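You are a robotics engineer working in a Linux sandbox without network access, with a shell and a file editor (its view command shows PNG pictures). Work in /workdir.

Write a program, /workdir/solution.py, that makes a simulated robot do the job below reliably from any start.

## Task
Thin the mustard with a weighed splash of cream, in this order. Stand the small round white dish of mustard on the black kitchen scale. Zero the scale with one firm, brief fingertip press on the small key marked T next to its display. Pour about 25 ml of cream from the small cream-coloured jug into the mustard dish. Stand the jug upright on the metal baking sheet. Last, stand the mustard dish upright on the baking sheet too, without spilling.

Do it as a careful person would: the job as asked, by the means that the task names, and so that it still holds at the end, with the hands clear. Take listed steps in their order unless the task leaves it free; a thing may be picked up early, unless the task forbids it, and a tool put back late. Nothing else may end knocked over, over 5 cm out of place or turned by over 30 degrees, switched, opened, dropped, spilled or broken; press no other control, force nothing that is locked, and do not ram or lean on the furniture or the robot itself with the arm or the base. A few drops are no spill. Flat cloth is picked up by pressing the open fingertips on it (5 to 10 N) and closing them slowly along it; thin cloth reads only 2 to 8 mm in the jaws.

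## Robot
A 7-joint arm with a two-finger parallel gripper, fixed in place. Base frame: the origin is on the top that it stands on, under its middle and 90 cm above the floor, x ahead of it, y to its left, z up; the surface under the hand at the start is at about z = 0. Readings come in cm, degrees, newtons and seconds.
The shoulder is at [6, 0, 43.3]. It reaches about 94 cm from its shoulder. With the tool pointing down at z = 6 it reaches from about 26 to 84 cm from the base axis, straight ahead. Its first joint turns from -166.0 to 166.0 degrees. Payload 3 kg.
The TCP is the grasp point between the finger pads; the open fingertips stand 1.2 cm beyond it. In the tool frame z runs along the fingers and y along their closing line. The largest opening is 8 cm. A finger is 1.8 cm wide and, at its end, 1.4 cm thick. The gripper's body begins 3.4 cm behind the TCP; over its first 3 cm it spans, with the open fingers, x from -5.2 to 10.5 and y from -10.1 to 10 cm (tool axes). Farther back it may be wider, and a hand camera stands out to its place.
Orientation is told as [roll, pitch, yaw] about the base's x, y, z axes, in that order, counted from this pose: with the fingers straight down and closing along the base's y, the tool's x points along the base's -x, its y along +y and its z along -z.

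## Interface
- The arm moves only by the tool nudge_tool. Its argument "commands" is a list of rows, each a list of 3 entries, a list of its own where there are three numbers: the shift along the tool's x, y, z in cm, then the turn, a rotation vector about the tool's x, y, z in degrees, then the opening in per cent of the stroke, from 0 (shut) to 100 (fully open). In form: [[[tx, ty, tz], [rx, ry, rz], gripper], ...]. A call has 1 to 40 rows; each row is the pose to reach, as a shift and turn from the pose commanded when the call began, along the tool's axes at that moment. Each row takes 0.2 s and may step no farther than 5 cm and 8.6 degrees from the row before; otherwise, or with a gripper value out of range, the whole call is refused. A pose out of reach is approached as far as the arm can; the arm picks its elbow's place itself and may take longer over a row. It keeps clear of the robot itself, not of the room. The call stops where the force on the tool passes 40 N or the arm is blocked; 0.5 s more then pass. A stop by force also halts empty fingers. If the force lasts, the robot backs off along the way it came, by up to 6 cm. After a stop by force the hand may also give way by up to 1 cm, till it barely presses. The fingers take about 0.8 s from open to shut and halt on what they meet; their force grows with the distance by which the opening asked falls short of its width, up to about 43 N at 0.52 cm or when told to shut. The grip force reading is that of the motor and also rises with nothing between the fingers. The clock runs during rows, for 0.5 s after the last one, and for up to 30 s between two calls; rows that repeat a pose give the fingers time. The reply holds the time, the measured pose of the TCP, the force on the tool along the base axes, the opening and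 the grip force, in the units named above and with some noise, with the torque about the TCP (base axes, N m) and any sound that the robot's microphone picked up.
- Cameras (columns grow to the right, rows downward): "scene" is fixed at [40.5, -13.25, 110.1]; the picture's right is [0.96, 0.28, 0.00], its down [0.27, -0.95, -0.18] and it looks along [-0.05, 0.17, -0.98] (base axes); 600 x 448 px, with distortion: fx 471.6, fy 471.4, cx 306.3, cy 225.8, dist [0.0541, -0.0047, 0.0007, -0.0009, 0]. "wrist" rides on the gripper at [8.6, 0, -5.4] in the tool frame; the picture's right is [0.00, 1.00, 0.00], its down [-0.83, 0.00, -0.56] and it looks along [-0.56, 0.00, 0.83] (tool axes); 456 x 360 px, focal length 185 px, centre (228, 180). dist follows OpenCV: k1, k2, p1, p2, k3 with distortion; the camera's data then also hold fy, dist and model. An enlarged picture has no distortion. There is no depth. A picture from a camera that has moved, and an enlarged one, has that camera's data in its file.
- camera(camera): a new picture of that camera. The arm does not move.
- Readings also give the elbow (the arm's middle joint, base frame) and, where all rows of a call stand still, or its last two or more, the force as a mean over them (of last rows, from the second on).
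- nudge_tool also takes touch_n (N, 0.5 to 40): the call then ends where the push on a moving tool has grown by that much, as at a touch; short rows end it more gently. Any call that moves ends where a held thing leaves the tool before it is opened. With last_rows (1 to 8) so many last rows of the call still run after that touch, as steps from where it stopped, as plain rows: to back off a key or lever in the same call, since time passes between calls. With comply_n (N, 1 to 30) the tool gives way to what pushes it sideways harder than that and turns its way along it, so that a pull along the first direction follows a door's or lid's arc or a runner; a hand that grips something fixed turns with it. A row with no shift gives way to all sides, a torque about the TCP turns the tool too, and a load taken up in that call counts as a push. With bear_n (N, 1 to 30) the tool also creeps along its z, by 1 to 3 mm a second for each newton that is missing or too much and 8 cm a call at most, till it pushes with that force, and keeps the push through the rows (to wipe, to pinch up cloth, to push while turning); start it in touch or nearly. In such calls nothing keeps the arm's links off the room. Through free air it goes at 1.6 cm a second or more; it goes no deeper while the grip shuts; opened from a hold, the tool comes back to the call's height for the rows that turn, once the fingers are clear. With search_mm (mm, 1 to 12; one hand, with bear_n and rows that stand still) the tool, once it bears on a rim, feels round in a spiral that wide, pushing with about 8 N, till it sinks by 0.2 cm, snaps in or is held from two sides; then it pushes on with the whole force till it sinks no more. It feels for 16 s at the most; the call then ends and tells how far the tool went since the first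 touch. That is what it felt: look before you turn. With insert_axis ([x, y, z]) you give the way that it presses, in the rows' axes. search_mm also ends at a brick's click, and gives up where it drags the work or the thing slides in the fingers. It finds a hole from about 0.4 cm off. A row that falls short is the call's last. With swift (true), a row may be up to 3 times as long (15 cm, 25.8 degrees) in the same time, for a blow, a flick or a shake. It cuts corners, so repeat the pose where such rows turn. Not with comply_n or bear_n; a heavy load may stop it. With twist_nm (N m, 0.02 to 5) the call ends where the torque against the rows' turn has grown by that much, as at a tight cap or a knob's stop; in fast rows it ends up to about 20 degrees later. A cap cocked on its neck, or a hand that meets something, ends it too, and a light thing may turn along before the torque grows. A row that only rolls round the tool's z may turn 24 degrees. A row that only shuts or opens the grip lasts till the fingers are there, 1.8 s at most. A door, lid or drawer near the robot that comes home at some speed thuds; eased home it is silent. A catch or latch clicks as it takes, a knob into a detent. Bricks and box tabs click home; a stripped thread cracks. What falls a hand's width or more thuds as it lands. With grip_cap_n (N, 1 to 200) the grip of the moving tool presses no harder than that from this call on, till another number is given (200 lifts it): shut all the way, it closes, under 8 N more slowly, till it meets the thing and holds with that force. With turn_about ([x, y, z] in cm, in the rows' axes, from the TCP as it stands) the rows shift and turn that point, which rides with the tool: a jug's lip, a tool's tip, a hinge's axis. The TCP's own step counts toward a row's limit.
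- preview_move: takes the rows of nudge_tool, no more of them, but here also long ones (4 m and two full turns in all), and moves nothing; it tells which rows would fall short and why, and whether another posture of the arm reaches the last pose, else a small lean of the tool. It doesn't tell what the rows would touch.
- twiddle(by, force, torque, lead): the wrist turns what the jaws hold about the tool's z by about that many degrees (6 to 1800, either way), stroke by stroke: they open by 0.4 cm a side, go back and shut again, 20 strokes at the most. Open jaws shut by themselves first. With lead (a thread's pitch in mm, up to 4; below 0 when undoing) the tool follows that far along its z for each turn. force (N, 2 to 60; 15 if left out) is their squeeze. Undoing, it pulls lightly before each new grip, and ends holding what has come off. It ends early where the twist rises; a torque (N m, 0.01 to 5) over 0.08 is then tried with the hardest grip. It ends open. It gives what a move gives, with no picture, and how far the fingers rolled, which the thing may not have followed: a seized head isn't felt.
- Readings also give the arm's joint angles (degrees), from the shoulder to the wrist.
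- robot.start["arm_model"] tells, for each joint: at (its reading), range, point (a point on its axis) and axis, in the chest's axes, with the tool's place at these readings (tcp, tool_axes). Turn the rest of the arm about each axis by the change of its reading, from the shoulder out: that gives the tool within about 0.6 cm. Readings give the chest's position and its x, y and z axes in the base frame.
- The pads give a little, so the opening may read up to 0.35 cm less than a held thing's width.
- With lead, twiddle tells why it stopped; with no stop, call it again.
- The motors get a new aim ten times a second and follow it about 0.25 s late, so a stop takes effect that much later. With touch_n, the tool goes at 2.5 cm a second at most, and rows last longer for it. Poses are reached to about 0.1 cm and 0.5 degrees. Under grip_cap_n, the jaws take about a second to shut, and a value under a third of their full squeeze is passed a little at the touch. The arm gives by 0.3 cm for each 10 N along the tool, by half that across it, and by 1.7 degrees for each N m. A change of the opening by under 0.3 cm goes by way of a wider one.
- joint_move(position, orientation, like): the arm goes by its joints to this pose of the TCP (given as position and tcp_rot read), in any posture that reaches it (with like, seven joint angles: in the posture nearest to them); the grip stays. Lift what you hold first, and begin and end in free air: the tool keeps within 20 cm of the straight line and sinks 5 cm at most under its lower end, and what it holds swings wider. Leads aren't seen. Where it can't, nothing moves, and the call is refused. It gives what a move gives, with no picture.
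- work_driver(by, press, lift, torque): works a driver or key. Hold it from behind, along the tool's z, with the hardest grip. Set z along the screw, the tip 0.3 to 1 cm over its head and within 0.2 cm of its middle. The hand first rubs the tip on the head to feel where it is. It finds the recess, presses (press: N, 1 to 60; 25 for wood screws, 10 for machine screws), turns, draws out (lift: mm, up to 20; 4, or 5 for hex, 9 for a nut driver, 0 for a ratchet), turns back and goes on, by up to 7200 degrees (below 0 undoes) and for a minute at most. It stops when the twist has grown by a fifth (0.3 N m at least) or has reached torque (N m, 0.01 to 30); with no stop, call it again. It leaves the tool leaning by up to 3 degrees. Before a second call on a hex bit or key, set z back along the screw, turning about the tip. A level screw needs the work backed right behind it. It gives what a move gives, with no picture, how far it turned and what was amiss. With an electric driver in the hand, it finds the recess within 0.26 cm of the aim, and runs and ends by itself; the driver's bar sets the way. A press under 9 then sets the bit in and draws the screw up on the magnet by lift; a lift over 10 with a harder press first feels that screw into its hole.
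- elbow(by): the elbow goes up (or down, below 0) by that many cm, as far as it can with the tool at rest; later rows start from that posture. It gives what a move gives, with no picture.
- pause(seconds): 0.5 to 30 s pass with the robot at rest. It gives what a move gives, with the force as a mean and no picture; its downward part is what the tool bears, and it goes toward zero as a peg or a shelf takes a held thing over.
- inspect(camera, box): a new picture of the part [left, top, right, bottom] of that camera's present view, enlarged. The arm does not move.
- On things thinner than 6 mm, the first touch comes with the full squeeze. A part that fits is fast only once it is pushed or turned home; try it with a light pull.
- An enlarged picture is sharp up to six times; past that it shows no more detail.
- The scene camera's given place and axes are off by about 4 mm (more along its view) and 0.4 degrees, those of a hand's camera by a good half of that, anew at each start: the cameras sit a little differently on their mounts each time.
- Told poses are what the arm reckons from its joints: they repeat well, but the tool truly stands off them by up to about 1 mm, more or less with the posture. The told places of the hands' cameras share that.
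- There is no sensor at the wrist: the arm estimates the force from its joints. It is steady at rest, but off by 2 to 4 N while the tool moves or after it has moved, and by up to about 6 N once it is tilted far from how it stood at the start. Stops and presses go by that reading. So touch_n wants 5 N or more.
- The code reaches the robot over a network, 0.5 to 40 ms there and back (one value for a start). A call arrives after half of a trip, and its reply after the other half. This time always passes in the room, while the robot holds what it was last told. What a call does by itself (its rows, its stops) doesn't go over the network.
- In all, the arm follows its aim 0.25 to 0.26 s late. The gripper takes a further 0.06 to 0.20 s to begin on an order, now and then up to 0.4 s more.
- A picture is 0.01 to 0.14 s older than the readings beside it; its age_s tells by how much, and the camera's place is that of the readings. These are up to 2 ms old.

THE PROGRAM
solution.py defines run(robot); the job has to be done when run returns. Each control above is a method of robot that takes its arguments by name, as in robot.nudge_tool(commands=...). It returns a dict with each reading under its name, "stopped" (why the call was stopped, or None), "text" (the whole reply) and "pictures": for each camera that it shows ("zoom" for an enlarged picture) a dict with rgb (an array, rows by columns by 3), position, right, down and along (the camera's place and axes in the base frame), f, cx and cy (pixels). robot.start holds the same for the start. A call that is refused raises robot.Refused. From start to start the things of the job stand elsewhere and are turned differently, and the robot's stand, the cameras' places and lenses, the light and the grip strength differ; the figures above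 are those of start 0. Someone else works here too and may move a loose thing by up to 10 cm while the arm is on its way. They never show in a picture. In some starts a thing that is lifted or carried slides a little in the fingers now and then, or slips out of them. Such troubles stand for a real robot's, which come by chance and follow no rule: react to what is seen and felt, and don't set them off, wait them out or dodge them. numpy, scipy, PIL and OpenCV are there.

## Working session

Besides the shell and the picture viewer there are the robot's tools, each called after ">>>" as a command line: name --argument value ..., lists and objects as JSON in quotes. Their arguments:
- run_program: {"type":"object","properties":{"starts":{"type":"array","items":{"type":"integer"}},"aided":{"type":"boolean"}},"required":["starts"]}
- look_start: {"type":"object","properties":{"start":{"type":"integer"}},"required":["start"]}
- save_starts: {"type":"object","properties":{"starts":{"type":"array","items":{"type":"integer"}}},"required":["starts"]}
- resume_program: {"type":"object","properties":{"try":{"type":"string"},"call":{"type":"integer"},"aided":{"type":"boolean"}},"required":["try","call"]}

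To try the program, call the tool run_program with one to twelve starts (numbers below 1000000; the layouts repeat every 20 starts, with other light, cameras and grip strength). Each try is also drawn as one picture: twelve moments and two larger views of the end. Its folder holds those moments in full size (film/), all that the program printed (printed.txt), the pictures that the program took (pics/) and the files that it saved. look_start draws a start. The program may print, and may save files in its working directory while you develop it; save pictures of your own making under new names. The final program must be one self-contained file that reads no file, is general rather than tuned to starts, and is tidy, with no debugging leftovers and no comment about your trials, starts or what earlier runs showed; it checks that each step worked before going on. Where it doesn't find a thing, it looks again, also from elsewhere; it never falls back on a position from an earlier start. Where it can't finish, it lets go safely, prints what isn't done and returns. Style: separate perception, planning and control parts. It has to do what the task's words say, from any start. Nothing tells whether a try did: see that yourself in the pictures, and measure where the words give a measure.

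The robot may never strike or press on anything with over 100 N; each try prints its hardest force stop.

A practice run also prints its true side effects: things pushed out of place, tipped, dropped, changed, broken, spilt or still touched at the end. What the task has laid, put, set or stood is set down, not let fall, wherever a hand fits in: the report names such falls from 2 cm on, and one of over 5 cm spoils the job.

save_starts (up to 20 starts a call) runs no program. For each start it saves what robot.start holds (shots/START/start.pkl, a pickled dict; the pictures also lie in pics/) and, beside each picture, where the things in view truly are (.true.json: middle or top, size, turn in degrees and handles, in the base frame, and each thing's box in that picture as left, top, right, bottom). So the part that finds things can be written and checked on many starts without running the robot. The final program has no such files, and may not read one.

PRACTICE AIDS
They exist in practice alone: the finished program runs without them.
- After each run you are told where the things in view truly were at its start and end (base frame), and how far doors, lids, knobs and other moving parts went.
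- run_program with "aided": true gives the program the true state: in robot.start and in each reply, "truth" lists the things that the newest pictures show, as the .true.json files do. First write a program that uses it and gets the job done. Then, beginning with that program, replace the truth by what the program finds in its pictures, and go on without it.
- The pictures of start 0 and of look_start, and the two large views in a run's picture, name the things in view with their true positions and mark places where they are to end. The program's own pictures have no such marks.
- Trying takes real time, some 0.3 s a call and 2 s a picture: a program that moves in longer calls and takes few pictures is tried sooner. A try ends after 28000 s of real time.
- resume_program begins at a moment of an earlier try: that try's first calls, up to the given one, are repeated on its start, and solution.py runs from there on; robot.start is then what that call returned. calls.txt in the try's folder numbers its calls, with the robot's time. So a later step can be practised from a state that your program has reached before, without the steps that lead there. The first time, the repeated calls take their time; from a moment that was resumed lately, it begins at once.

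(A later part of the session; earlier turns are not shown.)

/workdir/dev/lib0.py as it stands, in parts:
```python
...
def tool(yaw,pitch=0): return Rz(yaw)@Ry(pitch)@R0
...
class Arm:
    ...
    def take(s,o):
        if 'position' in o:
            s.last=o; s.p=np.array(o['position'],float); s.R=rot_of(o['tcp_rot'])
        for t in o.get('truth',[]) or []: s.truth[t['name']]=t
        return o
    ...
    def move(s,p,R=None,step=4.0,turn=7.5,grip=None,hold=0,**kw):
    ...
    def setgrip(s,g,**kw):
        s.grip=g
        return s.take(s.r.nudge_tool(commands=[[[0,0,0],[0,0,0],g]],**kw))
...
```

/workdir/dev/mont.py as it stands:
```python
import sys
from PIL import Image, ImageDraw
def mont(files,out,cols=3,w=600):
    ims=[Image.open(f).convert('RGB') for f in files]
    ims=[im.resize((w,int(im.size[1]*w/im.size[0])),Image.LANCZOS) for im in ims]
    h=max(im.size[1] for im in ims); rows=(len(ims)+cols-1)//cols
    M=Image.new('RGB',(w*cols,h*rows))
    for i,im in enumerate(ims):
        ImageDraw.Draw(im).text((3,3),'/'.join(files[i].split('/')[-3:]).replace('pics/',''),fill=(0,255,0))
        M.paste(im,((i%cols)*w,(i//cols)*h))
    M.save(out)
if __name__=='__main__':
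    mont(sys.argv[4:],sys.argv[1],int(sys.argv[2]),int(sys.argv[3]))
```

>>> run_program --starts '[0]' --aided true

```text
start 0: the program ran to its end; ended at 47 s after 49 calls; force stops 0; side effects: milk jug is still touched; picture: runs/003_start0/film.png
truly, at the start (base frame, cm): mustard dish middle [52.8, 33.8, 1.6], turned -176.0 degrees; kitchen scale pan top [54.8, 17.0, 1.8], turned -90.0 degrees; kitchen scale tare button middle [44.4, 11.5, 1.9], slid to -0.0 (shut 0.0, open 0.2); milk jug middle [21.8, 22.1, 5.0], turned 151.0 degrees; baking sheet top [48.5, -9.5, 0.4], turned 0.0 degrees; small glass bowl middle [31.4, 55.8, 2.3], turned -90.0 degrees; spoon middle [24.5, 11.5, 0.9], turned 6.0 degrees; teaspoon middle [22.5, 7.0, 0.7], turned -2.0 degrees
truly, at the end (base frame, cm): mustard dish middle [54.9, 17.0, 3.4], turned -175.0 degrees; kitchen scale pan top [54.8, 17.0, 1.8], turned -90.0 degrees; kitchen scale tare button middle [44.4, 11.5, 1.9], slid to -0.0 (shut 0.0, open 0.2); milk jug middle [50.0, 24.0, 9.6], turned 125.0 degrees; baking sheet top [48.5, -9.5, 0.4], turned 0.0 degrees; kitchen scale middle [53.0, 17.0, 0.9], turned -90.0 degrees; spoon middle [24.5, 11.5, 0.9], turned 6.0 degrees; teaspoon middle [22.5, 7.0, 0.7], turned -2.0 degrees; baking sheet middle [48.5, -9.5, 0.9], turned 0.0 degrees; zucchini stick middle [70.9, 49.8, 1.9], turned -116.0 degrees; zucchini stick middle [61.9, 56.0, 1.9], turned -110.0 degrees; zucchini stick middle [72.5, 52.8, 1.8], turned -117.0 degrees; whisk middle [25.0, -10.5, 2.7], turned -87.0 degrees; zucchini stick middle [63.4, 60.3, 2.1], turned -106.0 degrees; zucchini stick middle [73.1, 57.1, 4.2], turned -28.0 degrees; zucchini stick middle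 [74.3, 55.9, 1.8], turned -120.0 degrees
truly, parts that move: kitchen scale tare button slides from 0 (shut) to 2 (open) mm: -0 at the start, -0 to -0 on the way, -0 at the end
: [-0.04, 0.3, 0.17], 'gripper_width': 6.31, 'grip_force': 42.5, 'joint angles': [120.1, 39.5, -42.9, 157.6, 107.7, 27.0, 3.5], 'stopped': None}
   truth {'name': 'milk jug', 'centre': [21.8, 22.1, 5.0], 'size': [11.5, 7.5, 10.0], 'yaw': 152.0, 'tilt': 0, 'foot_top_z': [0.0, 10.0], 'handles': [[17.1, 24.7, 6.4]]}
lift {'time': 32.2, 'position': [23.58, 21.25, 13.89], 'tcp_rot': [0.0, 0.0, -28.7], 'contact_force': [0.0, -1.0, -3.0], 'ft_torque': [0.04, 0.11, -0.12], 'gripper_width': 6.31, 'grip_force': 43.2, 'joint angles': [127.9, 21.2, -54.9, 165.8, 84.9, 17.3, 19.0], 'stopped': None}
   truth {'name': 'milk jug', 'centre': [21.9, 22.2, 11.1], 'size': [11.5, 7.5, 10.0], 'yaw': 152.0, 'tilt': 0, 'foot_top_z': [6.1, 16.1], 'handles': [[17.2, 24.7, 12.4]]}
carry {'time': 36.1, 'position': [47.92, 7.04, 13.67], 'tcp_rot': [0.1, 0.2, 54.4], 'contact_force': [-1.6, -1.2, -0.5], 'ft_torque': [-0.07, -0.03, 0.04], 'gripper_width': 6.31, 'grip_force': 43.2, 'joint angles': [76.8, 39.0, -55.7, 143.1, 70.2, 33.5, -93.1], 'stopped': None}
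tilt {'time': 38.1, 'position': [51.35, 12.22, 12.06], 'tcp_rot': [0.0, 24.7, 55.5], 'contact_force': [-1.0, 1.0, -1.2], 'ft_torque': [-0.28, -0.17, 0.1], 'gripper_width': 6.31, 'grip_force': 42.5, 'joint angles': [81.2, 57.7, -58.2, 123.8, 44.4, 55.4, -63.7], 'stopped': None}
   truth {'name': 'milk jug', 'centre': [49.8, 10.0, 9.8], 'size': [11.5, 7.5, 10.0], 'yaw': -124.0, 'tilt': 12, 'foot_top_z': [3.7, 15.9], 'handles': [[47.1, 5.9, 12.3]]}
carry {'time': 39.7, 'position': [47.87, 7.21, 13.84], 'tcp_rot': [-0.1, 0.5, 54.6], 'contact_force': [-1.0, 1.6, -2.2], 'ft_torque': [-0.16, 0.17, -0.05], 'gripper_width': 6.3, 'grip_force': 41.8, 'joint angles': [76.9, 38.4, -55.6, 143.3, 69.1, 33.0, -92.2], 'stopped': None}
carry {'time': 44.6, 'position': [47.78, 26.82, 13.89], 'tcp_rot': [0.6, 0.1, -54.5], 'contact_force': [-1.7, -0.6, -2.5], 'ft_torque': [0.02, -0.09, -0.03], 'gripper_width': 6.3, 'grip_force': 41.9, 'joint angles': [98.7, 51.7, -60.0, 130.4, 72.9, 45.3, 40.3], 'stopped': None}
tilt {'time': 46.6, 'position': [51.43, 21.83, 12.02], 'tcp_rot': [-0.6, 24.9, -55.4], 'contact_force': [-2.0, 0.5, -2.6], 'ft_torque': [-0.35, 0.09, 0.04], 'gripper_width': 6.3, 'grip_force': 41.7, 'joint angles': [72.9, 49.8, -53.4, 122.8, 77.3, 65.6, 22.7], 'stopped': None}
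   truth {'name': 'milk jug', 'centre': [49.9, 24.0, 9.6], 'size': [11.5, 7.5, 10.0], 'yaw': 125.0, 'tilt': 6, 'foot_top_z': [4.0, 15.2], 'handles': [[47.0, 28.2, 11.5]]}
```

```bash
cd /workdir; cat runs/003_start0/printed.txt | cut -c1-330 | head -60; python3 dev/mont.py /tmp/m.png 4 456 $(ls runs/003_start0/pics/*.png | tail -n +3)
```

```text
above {'time': 2.3, 'position': [52.77, 37.77, 11.97], 'tcp_rot': [-0.1, 0.2, 0.1], 'contact_force': [-0.4, -0.1, 3.5], 'ft_torque': [-0.07, -0.01, 0.05], 'gripper_width': 2.42, 'grip_force': 0.1, 'joint angles': [41.9, 38.7, -2.8, 113.5, 3.9, 28.2, 36.2], 'stopped': None}
   truth {'name': 'mustard dish', 'centre': [52.8, 33.8, 1.6], 'size': [8.4, 8.4, 3.1], 'yaw': -176.0, 'tilt': 0, 'foot_top_z': [0.0, 3.1]}
down {'time': 4.3, 'position': [52.84, 37.87, 2.83], 'tcp_rot': [-0.1, 0.0, 0.0], 'contact_force': [-1.6, 1.8, 3.1], 'ft_torque': [-0.33, 0.0, 0.13], 'gripper_width': 2.42, 'grip_force': 0.1, 'joint angles': [41.3, 51.8, -2.0, 107.1, 4.2, 21.3, 36.1], 'stopped': None}
   truth {'name': 'mustard dish', 'centre': [52.8, 33.8, 1.6], 'size': [8.4, 8.4, 3.1], 'yaw': -176.0, 'tilt': 0, 'foot_top_z': [0.0, 3.1]}
shut {'time': 5.5, 'position': [52.82, 37.87, 2.83], 'tcp_rot': [0.0, -0.3, 0.0], 'contact_force': [-1.9, 0.5, 2.4], 'ft_torque': [-0.32, 0.07, -0.07], 'gripper_width': 0.5, 'grip_force': 42.9, 'joint angles': [41.5, 51.7, -2.2, 107.3, 4.2, 20.8, 36.3], 'stopped': None}
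   truth {'name': 'mustard dish', 'centre': [52.9, 34.0, 1.6], 'size': [8.4, 8.4, 3.1], 'yaw': -175.0, 'tilt': 0, 'foot_top_z': [0.0, 3.1]}
lift {'time': 7.2, 'position': [52.85, 37.89, 6.8], 'tcp_rot': [0.1, -0.3, 0.0], 'contact_force': [-0.5, -1.5, 0.0], 'ft_torque': [0.14, 0.09, -0.12], 'gripper_width': 0.5, 'grip_force': 43.0, 'joint angles': [41.6, 46.0, -2.4, 110.5, 4.1, 23.3, 36.3], 'stopped': None}
   truth {'name': 'mustard dish', 'centre': [52.9, 34.0, 5.5], 'size': [8.4, 8.4, 3.1], 'yaw': -175.0, 'tilt': 0, 'foot_top_z': [3.9, 7.1]}
over {'time': 9.9, 'position': [54.81, 20.94, 6.84], 'tcp_rot': [0.1, -0.3, 0.0], 'contact_force': [-0.6, 1.3, 0.2], 'ft_torque': [-0.25, 0.07, 0.01], 'gripper_width': 0.49, 'grip_force': 43.2, 'joint angles': [25.1, 39.3, -1.4, 125.8, 3.5, 14.6, 20.7], 'stopped': None}
   truth {'name': 'mustard dish', 'centre': [54.8, 17.0, 5.5], 'size': [8.4, 8.4, 3.1], 'yaw': -175.0, 'tilt': 0, 'foot_top_z': [4.0, 7.1]}
STOP stopped in row 10: the force on the tool changed by as much as was asked; the commanded pose now lies on the row's line, as far along as the tool got
set {'time': 12.4, 'position': [54.81, 21.01, 4.64], 'tcp_rot': [0.1, -0.3, 0.0], 'contact_force': [0.0, 0.6, 2.7], 'ft_torque': [-0.18, 0.13, 0.2], 'gripper_width': 0.5, 'grip_force': 42.8, 'joint angles': [25.1, 42.8, -1.2, 124.1, 3.6, 12.8, 20.7], 'stopped': "stopped in row 10: the force on the tool changed by as much as was 
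   truth {'name': 'mustard dish', 'centre': [54.8, 17.1, 3.4], 'size': [8.4, 8.4, 3.1], 'yaw': -175.0, 'tilt': 0, 'foot_top_z': [1.8, 4.9]}
open {'time': 13.4, 'position': [54.8, 21.01, 4.63], 'tcp_rot': [0.1, -0.3, 0.0], 'contact_force': [-0.2, 0.1, 2.5], 'ft_torque': [-0.14, 0.11, 0.22], 'gripper_width': 2.39, 'grip_force': 0.1, 'joint angles': [25.1, 42.9, -1.2, 124.1, 3.6, 12.8, 20.7], 'stopped': None}
   truth {'name': 'mustard dish', 'centre': [54.8, 17.1, 3.4], 'size': [8.4, 8.4, 3.1], 'yaw': -175.0, 'tilt': 0, 'foot_top_z': [1.8, 4.9]}
up {'time': 14.8, 'position': [54.71, 21.02, 12.66], 'tcp_rot': [0.1, -0.3, 0.0], 'contact_force': [-0.7, 1.7, -0.6], 'ft_torque': [-0.23, 0.02, -0.07], 'gripper_width': 2.39, 'grip_force': 0.1, 'joint angles': [25.9, 30.3, -2.1, 129.4, 3.0, 20.1, 21.2], 'stopped': None}
   truth {'name': 'mustard dish', 'centre': [54.8, 17.1, 3.4], 'size': [8.4, 8.4, 3.1], 'yaw': -175.0, 'tilt': 0, 'foot_top_z': [1.8, 4.9]}
key {'time': 16.2, 'position': [44.42, 11.47, 9.98], 'tcp_rot': [0.2, -0.2, 0.1], 'contact_force': [-0.8, 0.3, 1.6], 'ft_torque': [0.01, 0.23, 0.09], 'gripper_width': 0.0, 'grip_force': 33.0, 'joint angles': [17.5, 24.9, -0.1, 151.8, 3.7, 3.1, 13.6], 'stopped': None}
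key {'time': 17.7, 'position': [44.47, 11.46, 4.02], 'tcp_rot': [0.0, 0.2, 0.0], 'contact_force': [-1.5, 0.3, 3.5], 'ft_torque': [-0.27, -0.07, 0.11], 'gripper_width': 0.0, 'grip_force': 33.5, 'joint angles': [16.9, 36.9, 0.5, 146.6, 3.8, -3.4, 13.5], 'stopped': None}
   truth {'name': 'kitchen scale tare button', 'centre': [44.4, 11.5, 1.9], 'handles': [[44.4, 11.5, 2.1]], 'moves': 'slides', 'axis': [0.0, 0.0, -1.0], 'now': -0.0, 'shut_open': [0.0, 0.2]}
time: 20.3
position: [44.34, 11.56, 5.82]
tcp_rot: [0.0, 0.2, 0.0]
contact_force: [-0.4, 0.0, 0.1]
ft_torque: [-0.07, 0.07, -0.11]
gripper_width: 0.0
grip_force: 33.4
joint angles: [17.3, 33.3, 0.3, 148.4, 3.9, -1.6, 13.6]
elbow: [29.19, 7.19, 65.19]
joints allow a turn about the tool's z of: [160.0, -280.0]
a touch in row 6; it went on from row 7
chest position: [0.02, 0.0, 43.31]
chest axes: [[1.0, 0.0, 0.0], [0.0, 1.0, 0.0], [0.0, 0.0, 1.0]]
heard: click
up {'time': 21.4, 'position': [44.38, 16.5, 13.85], 'tcp_rot': [-0.3, -0.1, -0.1], 'contact_force': [-0.8, -0.2, 1.5], 'ft_torque': [0.06, -0.15, -0.01], 'gripper_width': 7.99, 'grip_force': 0.1, 'joint angles': [28.0, 18.3, -3.6, 151.0, 4.3, 10.8, 20.4], 'stopped': None}
up {'time': 22.6, 'position': [44.43, 16.52, 21.88], 'tcp_rot': [-0.3, -0.1, 0.0], 'contact_force': [-0.8, 0.5, 0.5], 'ft_torque': [-0.2, 0.04, -0.04], 'gripper_width': 7.99, 'grip_force': 0.0, 'joint angles': [29.5, 3.2, -6.0, 153.0, 0.1, 23.8, 23.4], 'stopped': None}
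jug {'time': 26.5, 'position': [23.53, 21.1, 16.12], 'tcp_rot': [0.1, 0.1, -29.3], 'contact_force': [-0.5, -0.4, 1.9], 'ft_torque': [0.08, 0.08, 0.06], 'gripper_width': 7.99, 'grip_force': 0.0, 'joint angles': [142.7, 14.8, -71.9, 170.1, 70.5, 15.1, 30.8], 'stopped': None}
   truth {'name': 'milk jug', 'centre': [21.8, 22.1, 5.0], 'size': [11.5, 7.5, 10.0], 'yaw': 151.0, 'tilt': 0, 'foot_top_z': [0.0, 10.0], 'handles': [[17.1, 24.6, 6.4]]}
jug {'time': 28.4, 'position': [23.54, 21.14, 7.82], 'tcp_rot': [0.0, 0.1, -28.7], 'contact_force': [1.7, -0.6, 4.2], 'ft_torque': [-0.02, 0.4, 0.09], 'gripper_width': 7.99, 'grip_force': 0.1, 'joint angles': [120.1, 39.5, -43.0, 157.6, 107.6, 27.1, 3.5], 'stopped': None}
   truth {'name': 'milk jug', 'centre': [21.8, 22.1, 5.0], 'size': [11.5, 7.5, 10.0], 'yaw': 151.0, 'tilt': 0, 'foot_top_z': [0.0, 10.0], 'handles': [[17.1, 24.6, 6.4]]}
shut {'time': 30.1, 'position': [23.53, 21.16, 7.82], 'tcp_rot': [0.1, 0.0, -28.7], 'contact_force': [1.1, -0.8, 4.5], 'ft_torque': [-0.04, 0.3, 0.17], 'gripper_width': 6.31, 'grip_force': 42.5, 'joint angles': [120.1, 39.5, -42.9, 157.6, 107.7, 27.0, 3.5], 'stopped': None}
   truth {'name': 'milk jug', 'centre': [21.8, 22.1, 5.0], 'size': [11.5, 7.5, 10.0], 'yaw': 152.0, 'tilt': 0, 'foot_top_z': [0.0, 10.0], 'handles': [[17.1, 24.7, 6.4]]}
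lift {'time': 32.2, 'position': [23.58, 21.25, 13.89], 'tcp_rot': [0.0, 0.0, -28.7], 'contact_force': [0.0, -1.0, -3.0], 'ft_torque': [0.04, 0.11, -0.12], 'gripper_width': 6.31, 'grip_force': 43.2, 'joint angles': [127.9, 21.2, -54.9, 165.8, 84.9, 17.3, 19.0], 'stopped': None}
   truth {'name': 'milk jug', 'centre': [21.9, 22.2, 11.1], 'size': [11.5, 7.5, 10.0], 'yaw': 152.0, 'tilt': 0, 'foot_top_z': [6.1, 16.1], 'handles': [[17.2, 24.7, 12.4]]}
carry {'time': 36.1, 'position': [47.92, 7.04, 13.67], 'tcp_rot': [0.1, 0.2, 54.4], 'contact_force': [-1.6, -1.2, -0.5], 'ft_torque': [-0.07, -0.03, 0.04], 'gripper_width': 6.31, 'grip_force': 43.2, 'joint angles': [76.8, 39.0, -55.7, 143.1, 70.2, 33.5, -93.1], 'stopped': None}
tilt {'time': 38.1, 'position': [51.35, 12.22, 12.06], 'tcp_rot': [0.0, 24.7, 55.5], 'contact_force': [-1.0, 1.0, -1.2], 'ft_torque': [-0.28, -0.17, 0.1], 'gripper_width': 6.31, 'grip_force': 42.5, 'joint angles': [81.2, 57.7, -58.2, 123.8, 44.4, 55.4, -63.7], 'stopped': None}
   truth {'name': 'milk jug', 'centre': [49.8, 10.0, 9.8], 'size': [11.5, 7.5, 10.0], 'yaw': -124.0, 'tilt': 12, 'foot_top_z': [3.7, 15.9], 'handles': [[47.1, 5.9, 12.3]]}
carry {'time': 39.7, 'position': [47.87, 7.21, 13.84], 'tcp_rot': [-0.1, 0.5, 54.6], 'contact_force': [-1.0, 1.6, -2.2], 'ft_torque': [-0.16, 0.17, -0.05], 'gripper_width': 6.3, 'grip_force': 41.8, 'joint angles': [76.9, 38.4, -55.6, 143.3, 69.1, 33.0, -92.2], 'stopped': None}
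carry {'time': 44.6, 'position': [47.78, 26.82, 13.89], 'tcp_rot': [0.6, 0.1, -54.5], 'contact_force': [-1.7, -0.6, -2.5], 'ft_torque': [0.02, -0.09, -0.03], 'gripper_width': 6.3, 'grip_force': 41.9, 'joint angles': [98.7, 51.7, -60.0, 130.4, 72.9, 45.3, 40.3], 'stopped': None}
tilt {'time': 46.6, 'position': [51.43, 21.83, 12.02], 'tcp_rot': [-0.6, 24.9, -55.4], 'contact_force': [-2.0, 0.5, -2.6], 'ft_torque': [-0.35, 0.09, 0.04], 'gripper_width': 6.3, 'grip_force': 41.7, 'joint angles': [72.9, 49.8, -53.4, 122.8, 77.3, 65.6, 22.7], 'stopped': None}
   truth {'name': 'milk jug', 'centre': [49.9, 24.0, 9.6], 'size': [11.5, 7.5, 10.0], 'yaw': 125.0, 'tilt': 6, 'foot_top_z': [4.0, 15.2], 'handles': [[47.0, 28.2, 11.5]]}
```

View /tmp/m.png

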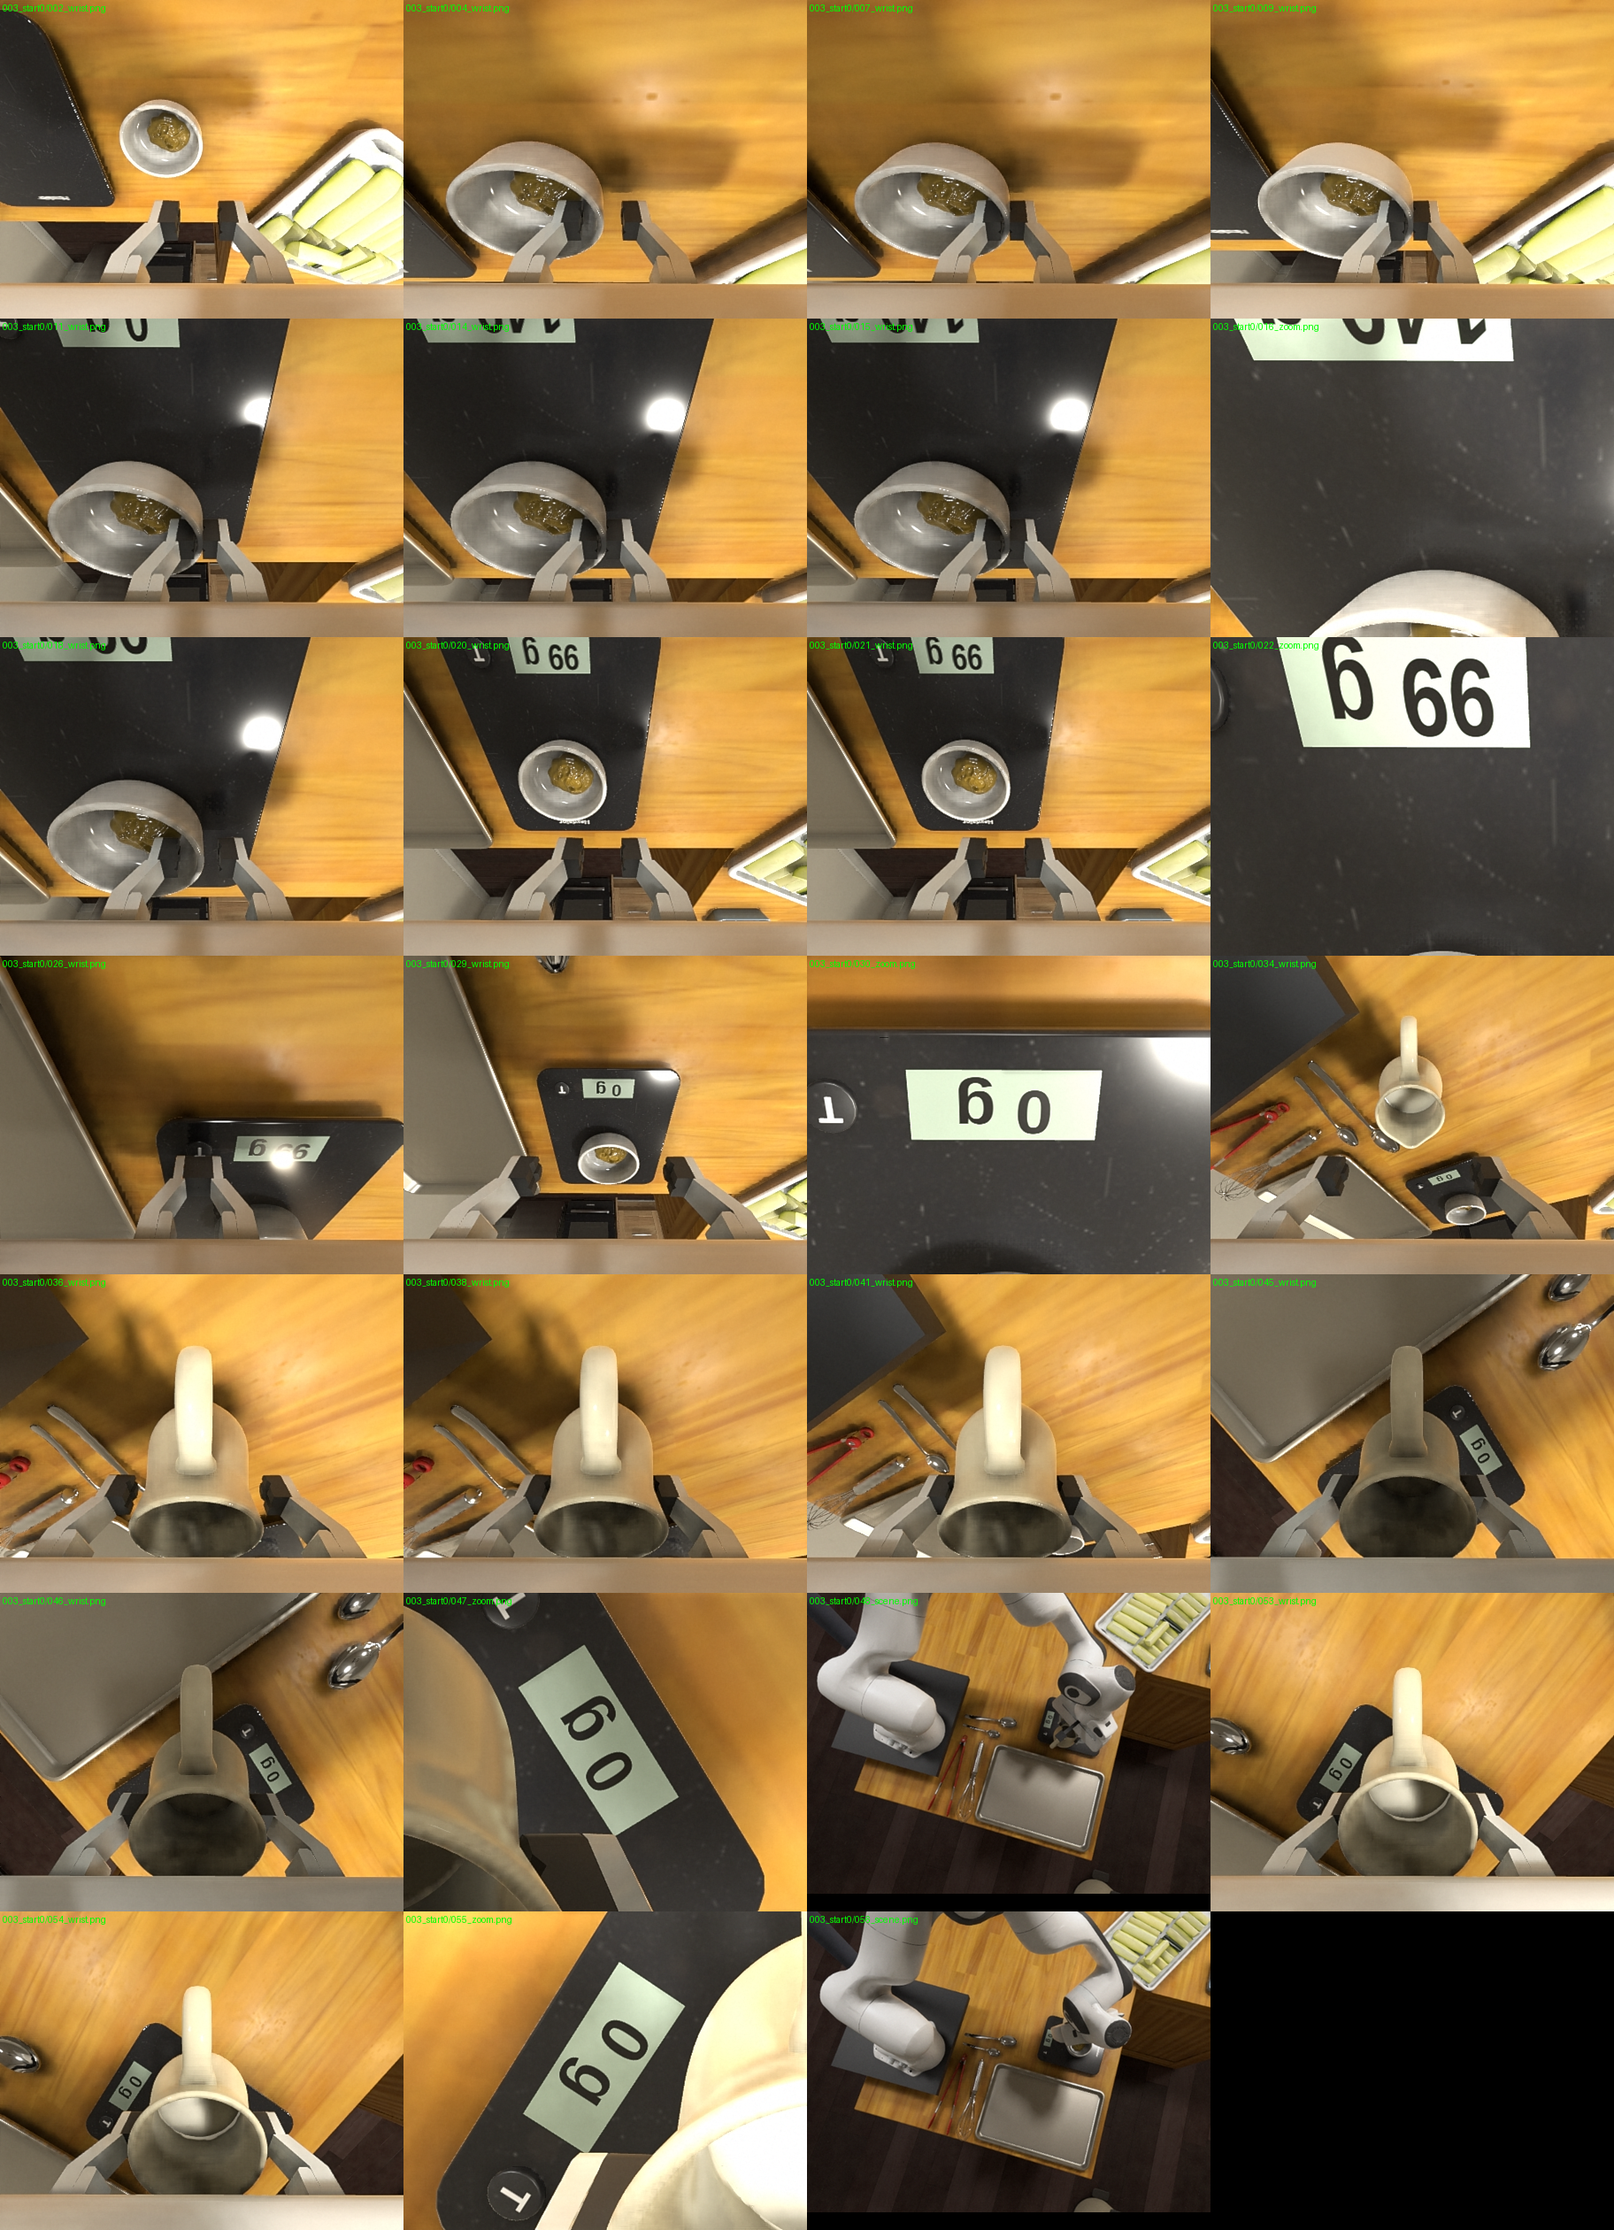

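```bash
cd /workdir; cat dev/lib0.py > solution.py; cat >> solution.py <<'E'
def uv(a): return np.array([np.cos(np.radians(a)),np.sin(np.radians(a)),0])
UP=np.array([0,0,1.])
def run(robot):
    a=Arm(robot); T=a.truth
    def tr(tag):
        a.take(robot.camera(camera='wrist')); t=T['milk jug']; o=a.last
        print('   ',tag,'tilt',t['tilt'],'yaw',t['yaw'],'c',t['centre'],'w',o['gripper_width'],'F',o['contact_force'],'rot',o['tcp_rot'])
    a.take(robot.camera(camera='wrist'))
    a.move([27,38,22],tool(60)); a.take(robot.camera(camera='wrist'))
    for name,r,z,pitch,opening in [('neck',0,8.5,0,100),('neck',0,9.0,0,100),('neck',0,9.5,0,100),('htop',5.3,8.6,0,50),('hback',6.6,7.7,-40,50),('hback',7.2,6.6,-55,50)]:
        J=T['milk jug']; hy=J['yaw']; jug=np.array(J['centre'])*[1,1,0]-2.0*uv(hy); yaw=hy-180
        print(name,r,z,pitch)
        R=tool(yaw,pitch); p=jug+r*uv(hy)+z*UP
        a.move(p-R[:,2]*7,R,grip=opening); a.move(p,R,step=2,hold=2); a.setgrip(0); tr('shut')
        a.move(p+5*UP,R,step=1,hold=2); tr('lift')
        a.move(p+7*UP,tool(yaw,pitch+35),turn=4,hold=2); tr('tilt35')
        a.take(robot.pause(seconds=10)); tr('after10s')
        a.move(p+5*UP,R,turn=4,hold=2); tr('back')
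        t=T['milk jug']['tilt']
        if name=='neck': a.take(robot.pause(seconds=5))
        a.move(p+1*UP,R,step=1); a.move(p-0.3*UP,R,step=0.3,touch_n=6); a.setgrip(opening); a.move(a.p-R[:,2]*7,R,step=2); tr('released')
E
```

```text
(no output)
```

>>> run_program --starts '[16]' --aided true

```text
start 16: the program ran to its end; ended at 181 s after 108 calls; force stops 0; side effects: spilled 35 ml or g; something was spilt; picture: runs/004_start16/film.png
truly, at the start (base frame, cm): mustard dish middle [58.3, 32.7, 1.6], turned -96.0 degrees; kitchen scale pan top [54.8, 17.0, 1.8], turned -90.0 degrees; kitchen scale tare button middle [44.4, 11.5, 1.9], slid to -0.0 (shut 0.0, open 0.2); milk jug middle [26.9, 38.7, 5.0], turned -118.0 degrees; baking sheet top [48.5, -9.5, 0.4], turned 0.0 degrees; small glass bowl middle [31.4, 55.8, 2.3], turned -90.0 degrees; spoon middle [24.5, 11.5, 0.9], turned 6.0 degrees; kitchen scale middle [53.0, 17.0, 0.9], turned -90.0 degrees; teaspoon middle [22.5, 7.0, 0.7], turned -2.0 degrees
truly, at the end (base frame, cm): mustard dish middle [58.3, 32.7, 1.6], turned -96.0 degrees; kitchen scale pan top [54.8, 17.0, 1.8], turned -90.0 degrees; kitchen scale tare button middle [44.4, 11.5, 1.9], slid to -0.0 (shut 0.0, open 0.2); milk jug middle [28.4, 42.4, 5.0], turned -119.0 degrees; baking sheet top [48.5, -9.5, 0.4], turned 0.0 degrees; small glass bowl middle [31.4, 55.8, 2.3], turned -90.0 degrees; spoon middle [24.5, 11.5, 0.9], turned 6.0 degrees; teaspoon middle [22.5, 7.0, 0.7], turned -2.0 degrees; kitchen scale middle [53.0, 17.0, 0.9], turned -90.0 degrees; rectangular dish middle [27.2, 75.3, 3.4], turned -90.0 degrees; zucchini stick middle [61.9, 56.0, 1.9], turned -110.0 degrees
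truly, parts that move: kitchen scale tare button slides from 0 (shut) to 2 (open) mm: -0 at the start, -0 to -0 on the way, -0 at the end
3.8] w 6.21 F [1.1, -0.6, -3.4] rot [-0.3, 34.9, 62.9]
    after10s tilt 33 yaw -118.0 c [26.2, 37.6, 13.7] w 6.21 F [0.7, -0.9, -3.6] rot [-0.3, 35.0, 62.9]
    back tilt 3 yaw -117.0 c [27.2, 39.7, 9.9] w 6.21 F [-0.8, -0.1, -3.7] rot [0.4, 0.0, 63.0]
STOP stopped in row 5: the force on the tool changed by as much as was asked; the commanded pose now lies on the row's line, as far along as the tool got
    released tilt 0 yaw -117.0 c [27.3, 39.8, 5.0] w 8.0 F [-0.3, -1.0, -0.5] rot [-0.1, -0.1, 63.0]
htop 5.3 8.6 0
    shut tilt 0 yaw -117.0 c [27.3, 39.8, 5.0] w 1.25 F [0.1, -1.5, -0.6] rot [0.3, 0.4, 62.9]
    lift tilt 1 yaw -117.0 c [27.3, 39.8, 10.1] w 1.25 F [-0.5, -0.4, -4.5] rot [-0.1, 0.0, 63.1]
    tilt35 tilt 34 yaw -117.0 c [26.2, 37.5, 10.8] w 1.25 F [0.5, 0.9, -3.9] rot [0.1, 34.7, 63.0]
    after10s tilt 35 yaw -117.0 c [26.2, 37.5, 10.8] w 1.25 F [0.5, 0.7, -3.8] rot [0.1, 34.7, 63.1]
    back tilt 1 yaw -117.0 c [27.4, 39.8, 10.0] w 1.25 F [-0.3, -0.8, -3.1] rot [0.1, 0.3, 63.0]
STOP stopped in row 5: the force on the tool changed by as much as was asked; the commanded pose now lies on the row's line, as far along as the tool got
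    released tilt 0 yaw -117.0 c [27.4, 39.9, 5.0] w 4.06 F [-1.1, -0.8, -1.3] rot [-0.1, -0.1, 63.0]
hback 6.6 7.7 -40
    shut tilt 0 yaw -117.0 c [27.4, 39.9, 5.0] w 1.25 F [-1.6, -3.1, -1.6] rot [0.2, -39.9, 62.8]
    lift tilt 34 yaw -117.0 c [26.6, 38.4, 6.6] w 1.25 F [-1.9, -3.3, -5.5] rot [-0.2, -40.0, 63.5]
    tilt35 tilt 70 yaw -118.0 c [24.8, 34.8, 8.0] w 1.25 F [0.0, -1.0, -4.6] rot [-0.1, -4.9, 62.8]
    after10s tilt 70 yaw -118.0 c [24.8, 34.8, 8.0] w 1.25 F [-0.3, -1.4, -4.3] rot [-0.1, -4.9, 62.7]
    back tilt 36 yaw -117.0 c [26.6, 38.4, 6.6] w 1.25 F [-0.1, -1.2, -4.9] rot [0.1, -40.1, 63.0]
    released tilt 0 yaw -119.0 c [28.4, 42.4, 5.0] w 4.03 F [-0.9, -1.7, -2.5] rot [0.0, -40.3, 63.1]
hback 7.2 6.6 -55
    shut tilt 0 yaw -119.0 c [28.4, 42.4, 5.0] w 0.0 F [-1.3, -3.2, -1.7] rot [0.2, -41.1, 63.0]
    lift tilt 0 yaw -119.0 c [28.4, 42.4, 5.0] w 0.0 F [-1.4, -3.1, -1.7] rot [0.2, -41.1, 63.0]
    tilt35 tilt 0 yaw -119.0 c [28.4, 42.4, 5.0] w 0.0 F [-0.7, -2.1, -0.9] rot [0.0, -20.3, 60.5]
    after10s tilt 0 yaw -119.0 c [28.4, 42.4, 5.0] w 0.0 F [-1.0, -2.2, -1.4] rot [0.0, -20.4, 60.5]
    back tilt 0 yaw -119.0 c [28.4, 42.4, 5.0] w 0.0 F [-0.3, -2.8, -1.0] rot [0.2, -44.5, 60.8]
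    released tilt 0 yaw -119.0 c [28.4, 42.4, 5.0] w 4.0 F [-0.8, -2.5, -2.3] rot [0.3, -44.5, 61.3]
```

```bash
cd /workdir; D=$(ls -d runs/* | tail -1); cat $D/printed.txt | cut -c1-200; python3 dev/mont.py /tmp/m.png 6 300 $(ls $D/pics/*.png | tail -n +5)
```

```text
neck 0 8.5 0
    shut tilt 0 yaw -118.0 c [26.9, 38.7, 5.0] w 6.09 F [0.2, -1.7, -0.8] rot [0.1, 0.0, 61.6]
    lift tilt 0 yaw -117.0 c [26.9, 38.6, 9.9] w 6.09 F [-0.9, -0.8, -3.5] rot [0.1, 0.0, 62.1]
    tilt35 tilt 30 yaw -117.0 c [26.2, 37.3, 13.5] w 6.09 F [1.0, -0.2, -2.9] rot [-0.3, 34.9, 62.2]
    after10s tilt 30 yaw -117.0 c [26.2, 37.3, 13.5] w 6.09 F [1.2, -0.3, -3.0] rot [-0.3, 34.9, 62.2]
    back tilt 5 yaw -118.0 c [27.0, 38.8, 9.9] w 6.09 F [0.2, -1.1, -3.9] rot [0.1, 0.4, 61.7]
STOP stopped in row 5: the force on the tool changed by as much as was asked; the commanded pose now lies on the row's line, as far along as the tool got
    released tilt 0 yaw -117.0 c [27.2, 39.2, 5.0] w 7.97 F [-0.9, -1.0, -1.1] rot [-0.1, -0.2, 61.8]
neck 0 9.0 0
    shut tilt 0 yaw -117.0 c [27.2, 39.2, 5.0] w 6.12 F [-2.2, -1.6, 0.5] rot [-0.2, -0.1, 63.1]
    lift tilt 1 yaw -118.0 c [27.2, 39.3, 10.1] w 6.12 F [-0.2, -1.0, -2.8] rot [0.3, -0.2, 62.6]
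    tilt35 tilt 35 yaw -117.0 c [26.3, 37.6, 13.9] w 6.12 F [2.2, 0.5, -4.1] rot [-0.2, 35.2, 63.0]
    after10s tilt 35 yaw -117.0 c [26.4, 37.6, 13.8] w 6.12 F [2.4, 0.4, -4.0] rot [-0.2, 35.2, 63.0]
    back tilt 0 yaw -117.0 c [27.2, 39.3, 10.0] w 6.12 F [0.2, -0.5, -3.3] rot [-0.1, 0.0, 63.0]
STOP stopped in row 5: the force on the tool changed by as much as was asked; the commanded pose now lies on the row's line, as far along as the tool got
    released tilt 0 yaw -117.0 c [27.1, 39.3, 5.0] w 8.0 F [0.6, -1.2, -0.7] rot [0.3, -0.1, 63.0]
neck 0 9.5 0
    shut tilt 0 yaw -117.0 c [27.1, 39.3, 5.0] w 6.21 F [0.6, -1.6, 0.3] rot [-0.3, -0.2, 63.0]
    lift tilt 1 yaw -117.0 c [27.1, 39.4, 10.0] w 6.21 F [-0.1, -1.5, -4.7] rot [0.1, 0.3, 62.9]
    tilt35 tilt 33 yaw -118.0 c [26.2, 37.6, 13.8] w 6.21 F [1.1, -0.6, -3.4] rot [-0.3, 34.9, 62.9]
    after10s tilt 33 yaw -118.0 c [26.2, 37.6, 13.7] w 6.21 F [0.7, -0.9, -3.6] rot [-0.3, 35.0, 62.9]
    back tilt 3 yaw -117.0 c [27.2, 39.7, 9.9] w 6.21 F [-0.8, -0.1, -3.7] rot [0.4, 0.0, 63.0]
STOP stopped in row 5: the force on the tool changed by as much as was asked; the commanded pose now lies on the row's line, as far along as the tool got
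    released tilt 0 yaw -117.0 c [27.3, 39.8, 5.0] w 8.0 F [-0.3, -1.0, -0.5] rot [-0.1, -0.1, 63.0]
htop 5.3 8.6 0
    shut tilt 0 yaw -117.0 c [27.3, 39.8, 5.0] w 1.25 F [0.1, -1.5, -0.6] rot [0.3, 0.4, 62.9]
    lift tilt 1 yaw -117.0 c [27.3, 39.8, 10.1] w 1.25 F [-0.5, -0.4, -4.5] rot [-0.1, 0.0, 63.1]
    tilt35 tilt 34 yaw -117.0 c [26.2, 37.5, 10.8] w 1.25 F [0.5, 0.9, -3.9] rot [0.1, 34.7, 63.0]
    after10s tilt 35 yaw -117.0 c [26.2, 37.5, 10.8] w 1.25 F [0.5, 0.7, -3.8] rot [0.1, 34.7, 63.1]
    back tilt 1 yaw -117.0 c [27.4, 39.8, 10.0] w 1.25 F [-0.3, -0.8, -3.1] rot [0.1, 0.3, 63.0]
STOP stopped in row 5: the force on the tool changed by as much as was asked; the commanded pose now lies on the row's line, as far along as the tool got
    released tilt 0 yaw -117.0 c [27.4, 39.9, 5.0] w 4.06 F [-1.1, -0.8, -1.3] rot [-0.1, -0.1, 63.0]
hback 6.6 7.7 -40
    shut tilt 0 yaw -117.0 c [27.4, 39.9, 5.0] w 1.25 F [-1.6, -3.1, -1.6] rot [0.2, -39.9, 62.8]
    lift tilt 34 yaw -117.0 c [26.6, 38.4, 6.6] w 1.25 F [-1.9, -3.3, -5.5] rot [-0.2, -40.0, 63.5]
    tilt35 tilt 70 yaw -118.0 c [24.8, 34.8, 8.0] w 1.25 F [0.0, -1.0, -4.6] rot [-0.1, -4.9, 62.8]
    after10s tilt 70 yaw -118.0 c [24.8, 34.8, 8.0] w 1.25 F [-0.3, -1.4, -4.3] rot [-0.1, -4.9, 62.7]
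    back tilt 36 yaw -117.0 c [26.6, 38.4, 6.6] w 1.25 F [-0.1, -1.2, -4.9] rot [0.1, -40.1, 63.0]
    released tilt 0 yaw -119.0 c [28.4, 42.4, 5.0] w 4.03 F [-0.9, -1.7, -2.5] rot [0.0, -40.3, 63.1]
hback 7.2 6.6 -55
    shut tilt 0 yaw -119.0 c [28.4, 42.4, 5.0] w 0.0 F [-1.3, -3.2, -1.7] rot [0.2, -41.1, 63.0]
    lift tilt 0 yaw -119.0 c [28.4, 42.4, 5.0] w 0.0 F [-1.4, -3.1, -1.7] rot [0.2, -41.1, 63.0]
    tilt35 tilt 0 yaw -119.0 c [28.4, 42.4, 5.0] w 0.0 F [-0.7, -2.1, -0.9] rot [0.0, -20.3, 60.5]
    after10s tilt 0 yaw -119.0 c [28.4, 42.4, 5.0] w 0.0 F [-1.0, -2.2, -1.4] rot [0.0, -20.4, 60.5]
    back tilt 0 yaw -119.0 c [28.4, 42.4, 5.0] w 0.0 F [-0.3, -2.8, -1.0] rot [0.2, -44.5, 60.8]
    released tilt 0 yaw -119.0 c [28.4, 42.4, 5.0] w 4.0 F [-0.8, -2.5, -2.3] rot [0.3, -44.5, 61.3]
```

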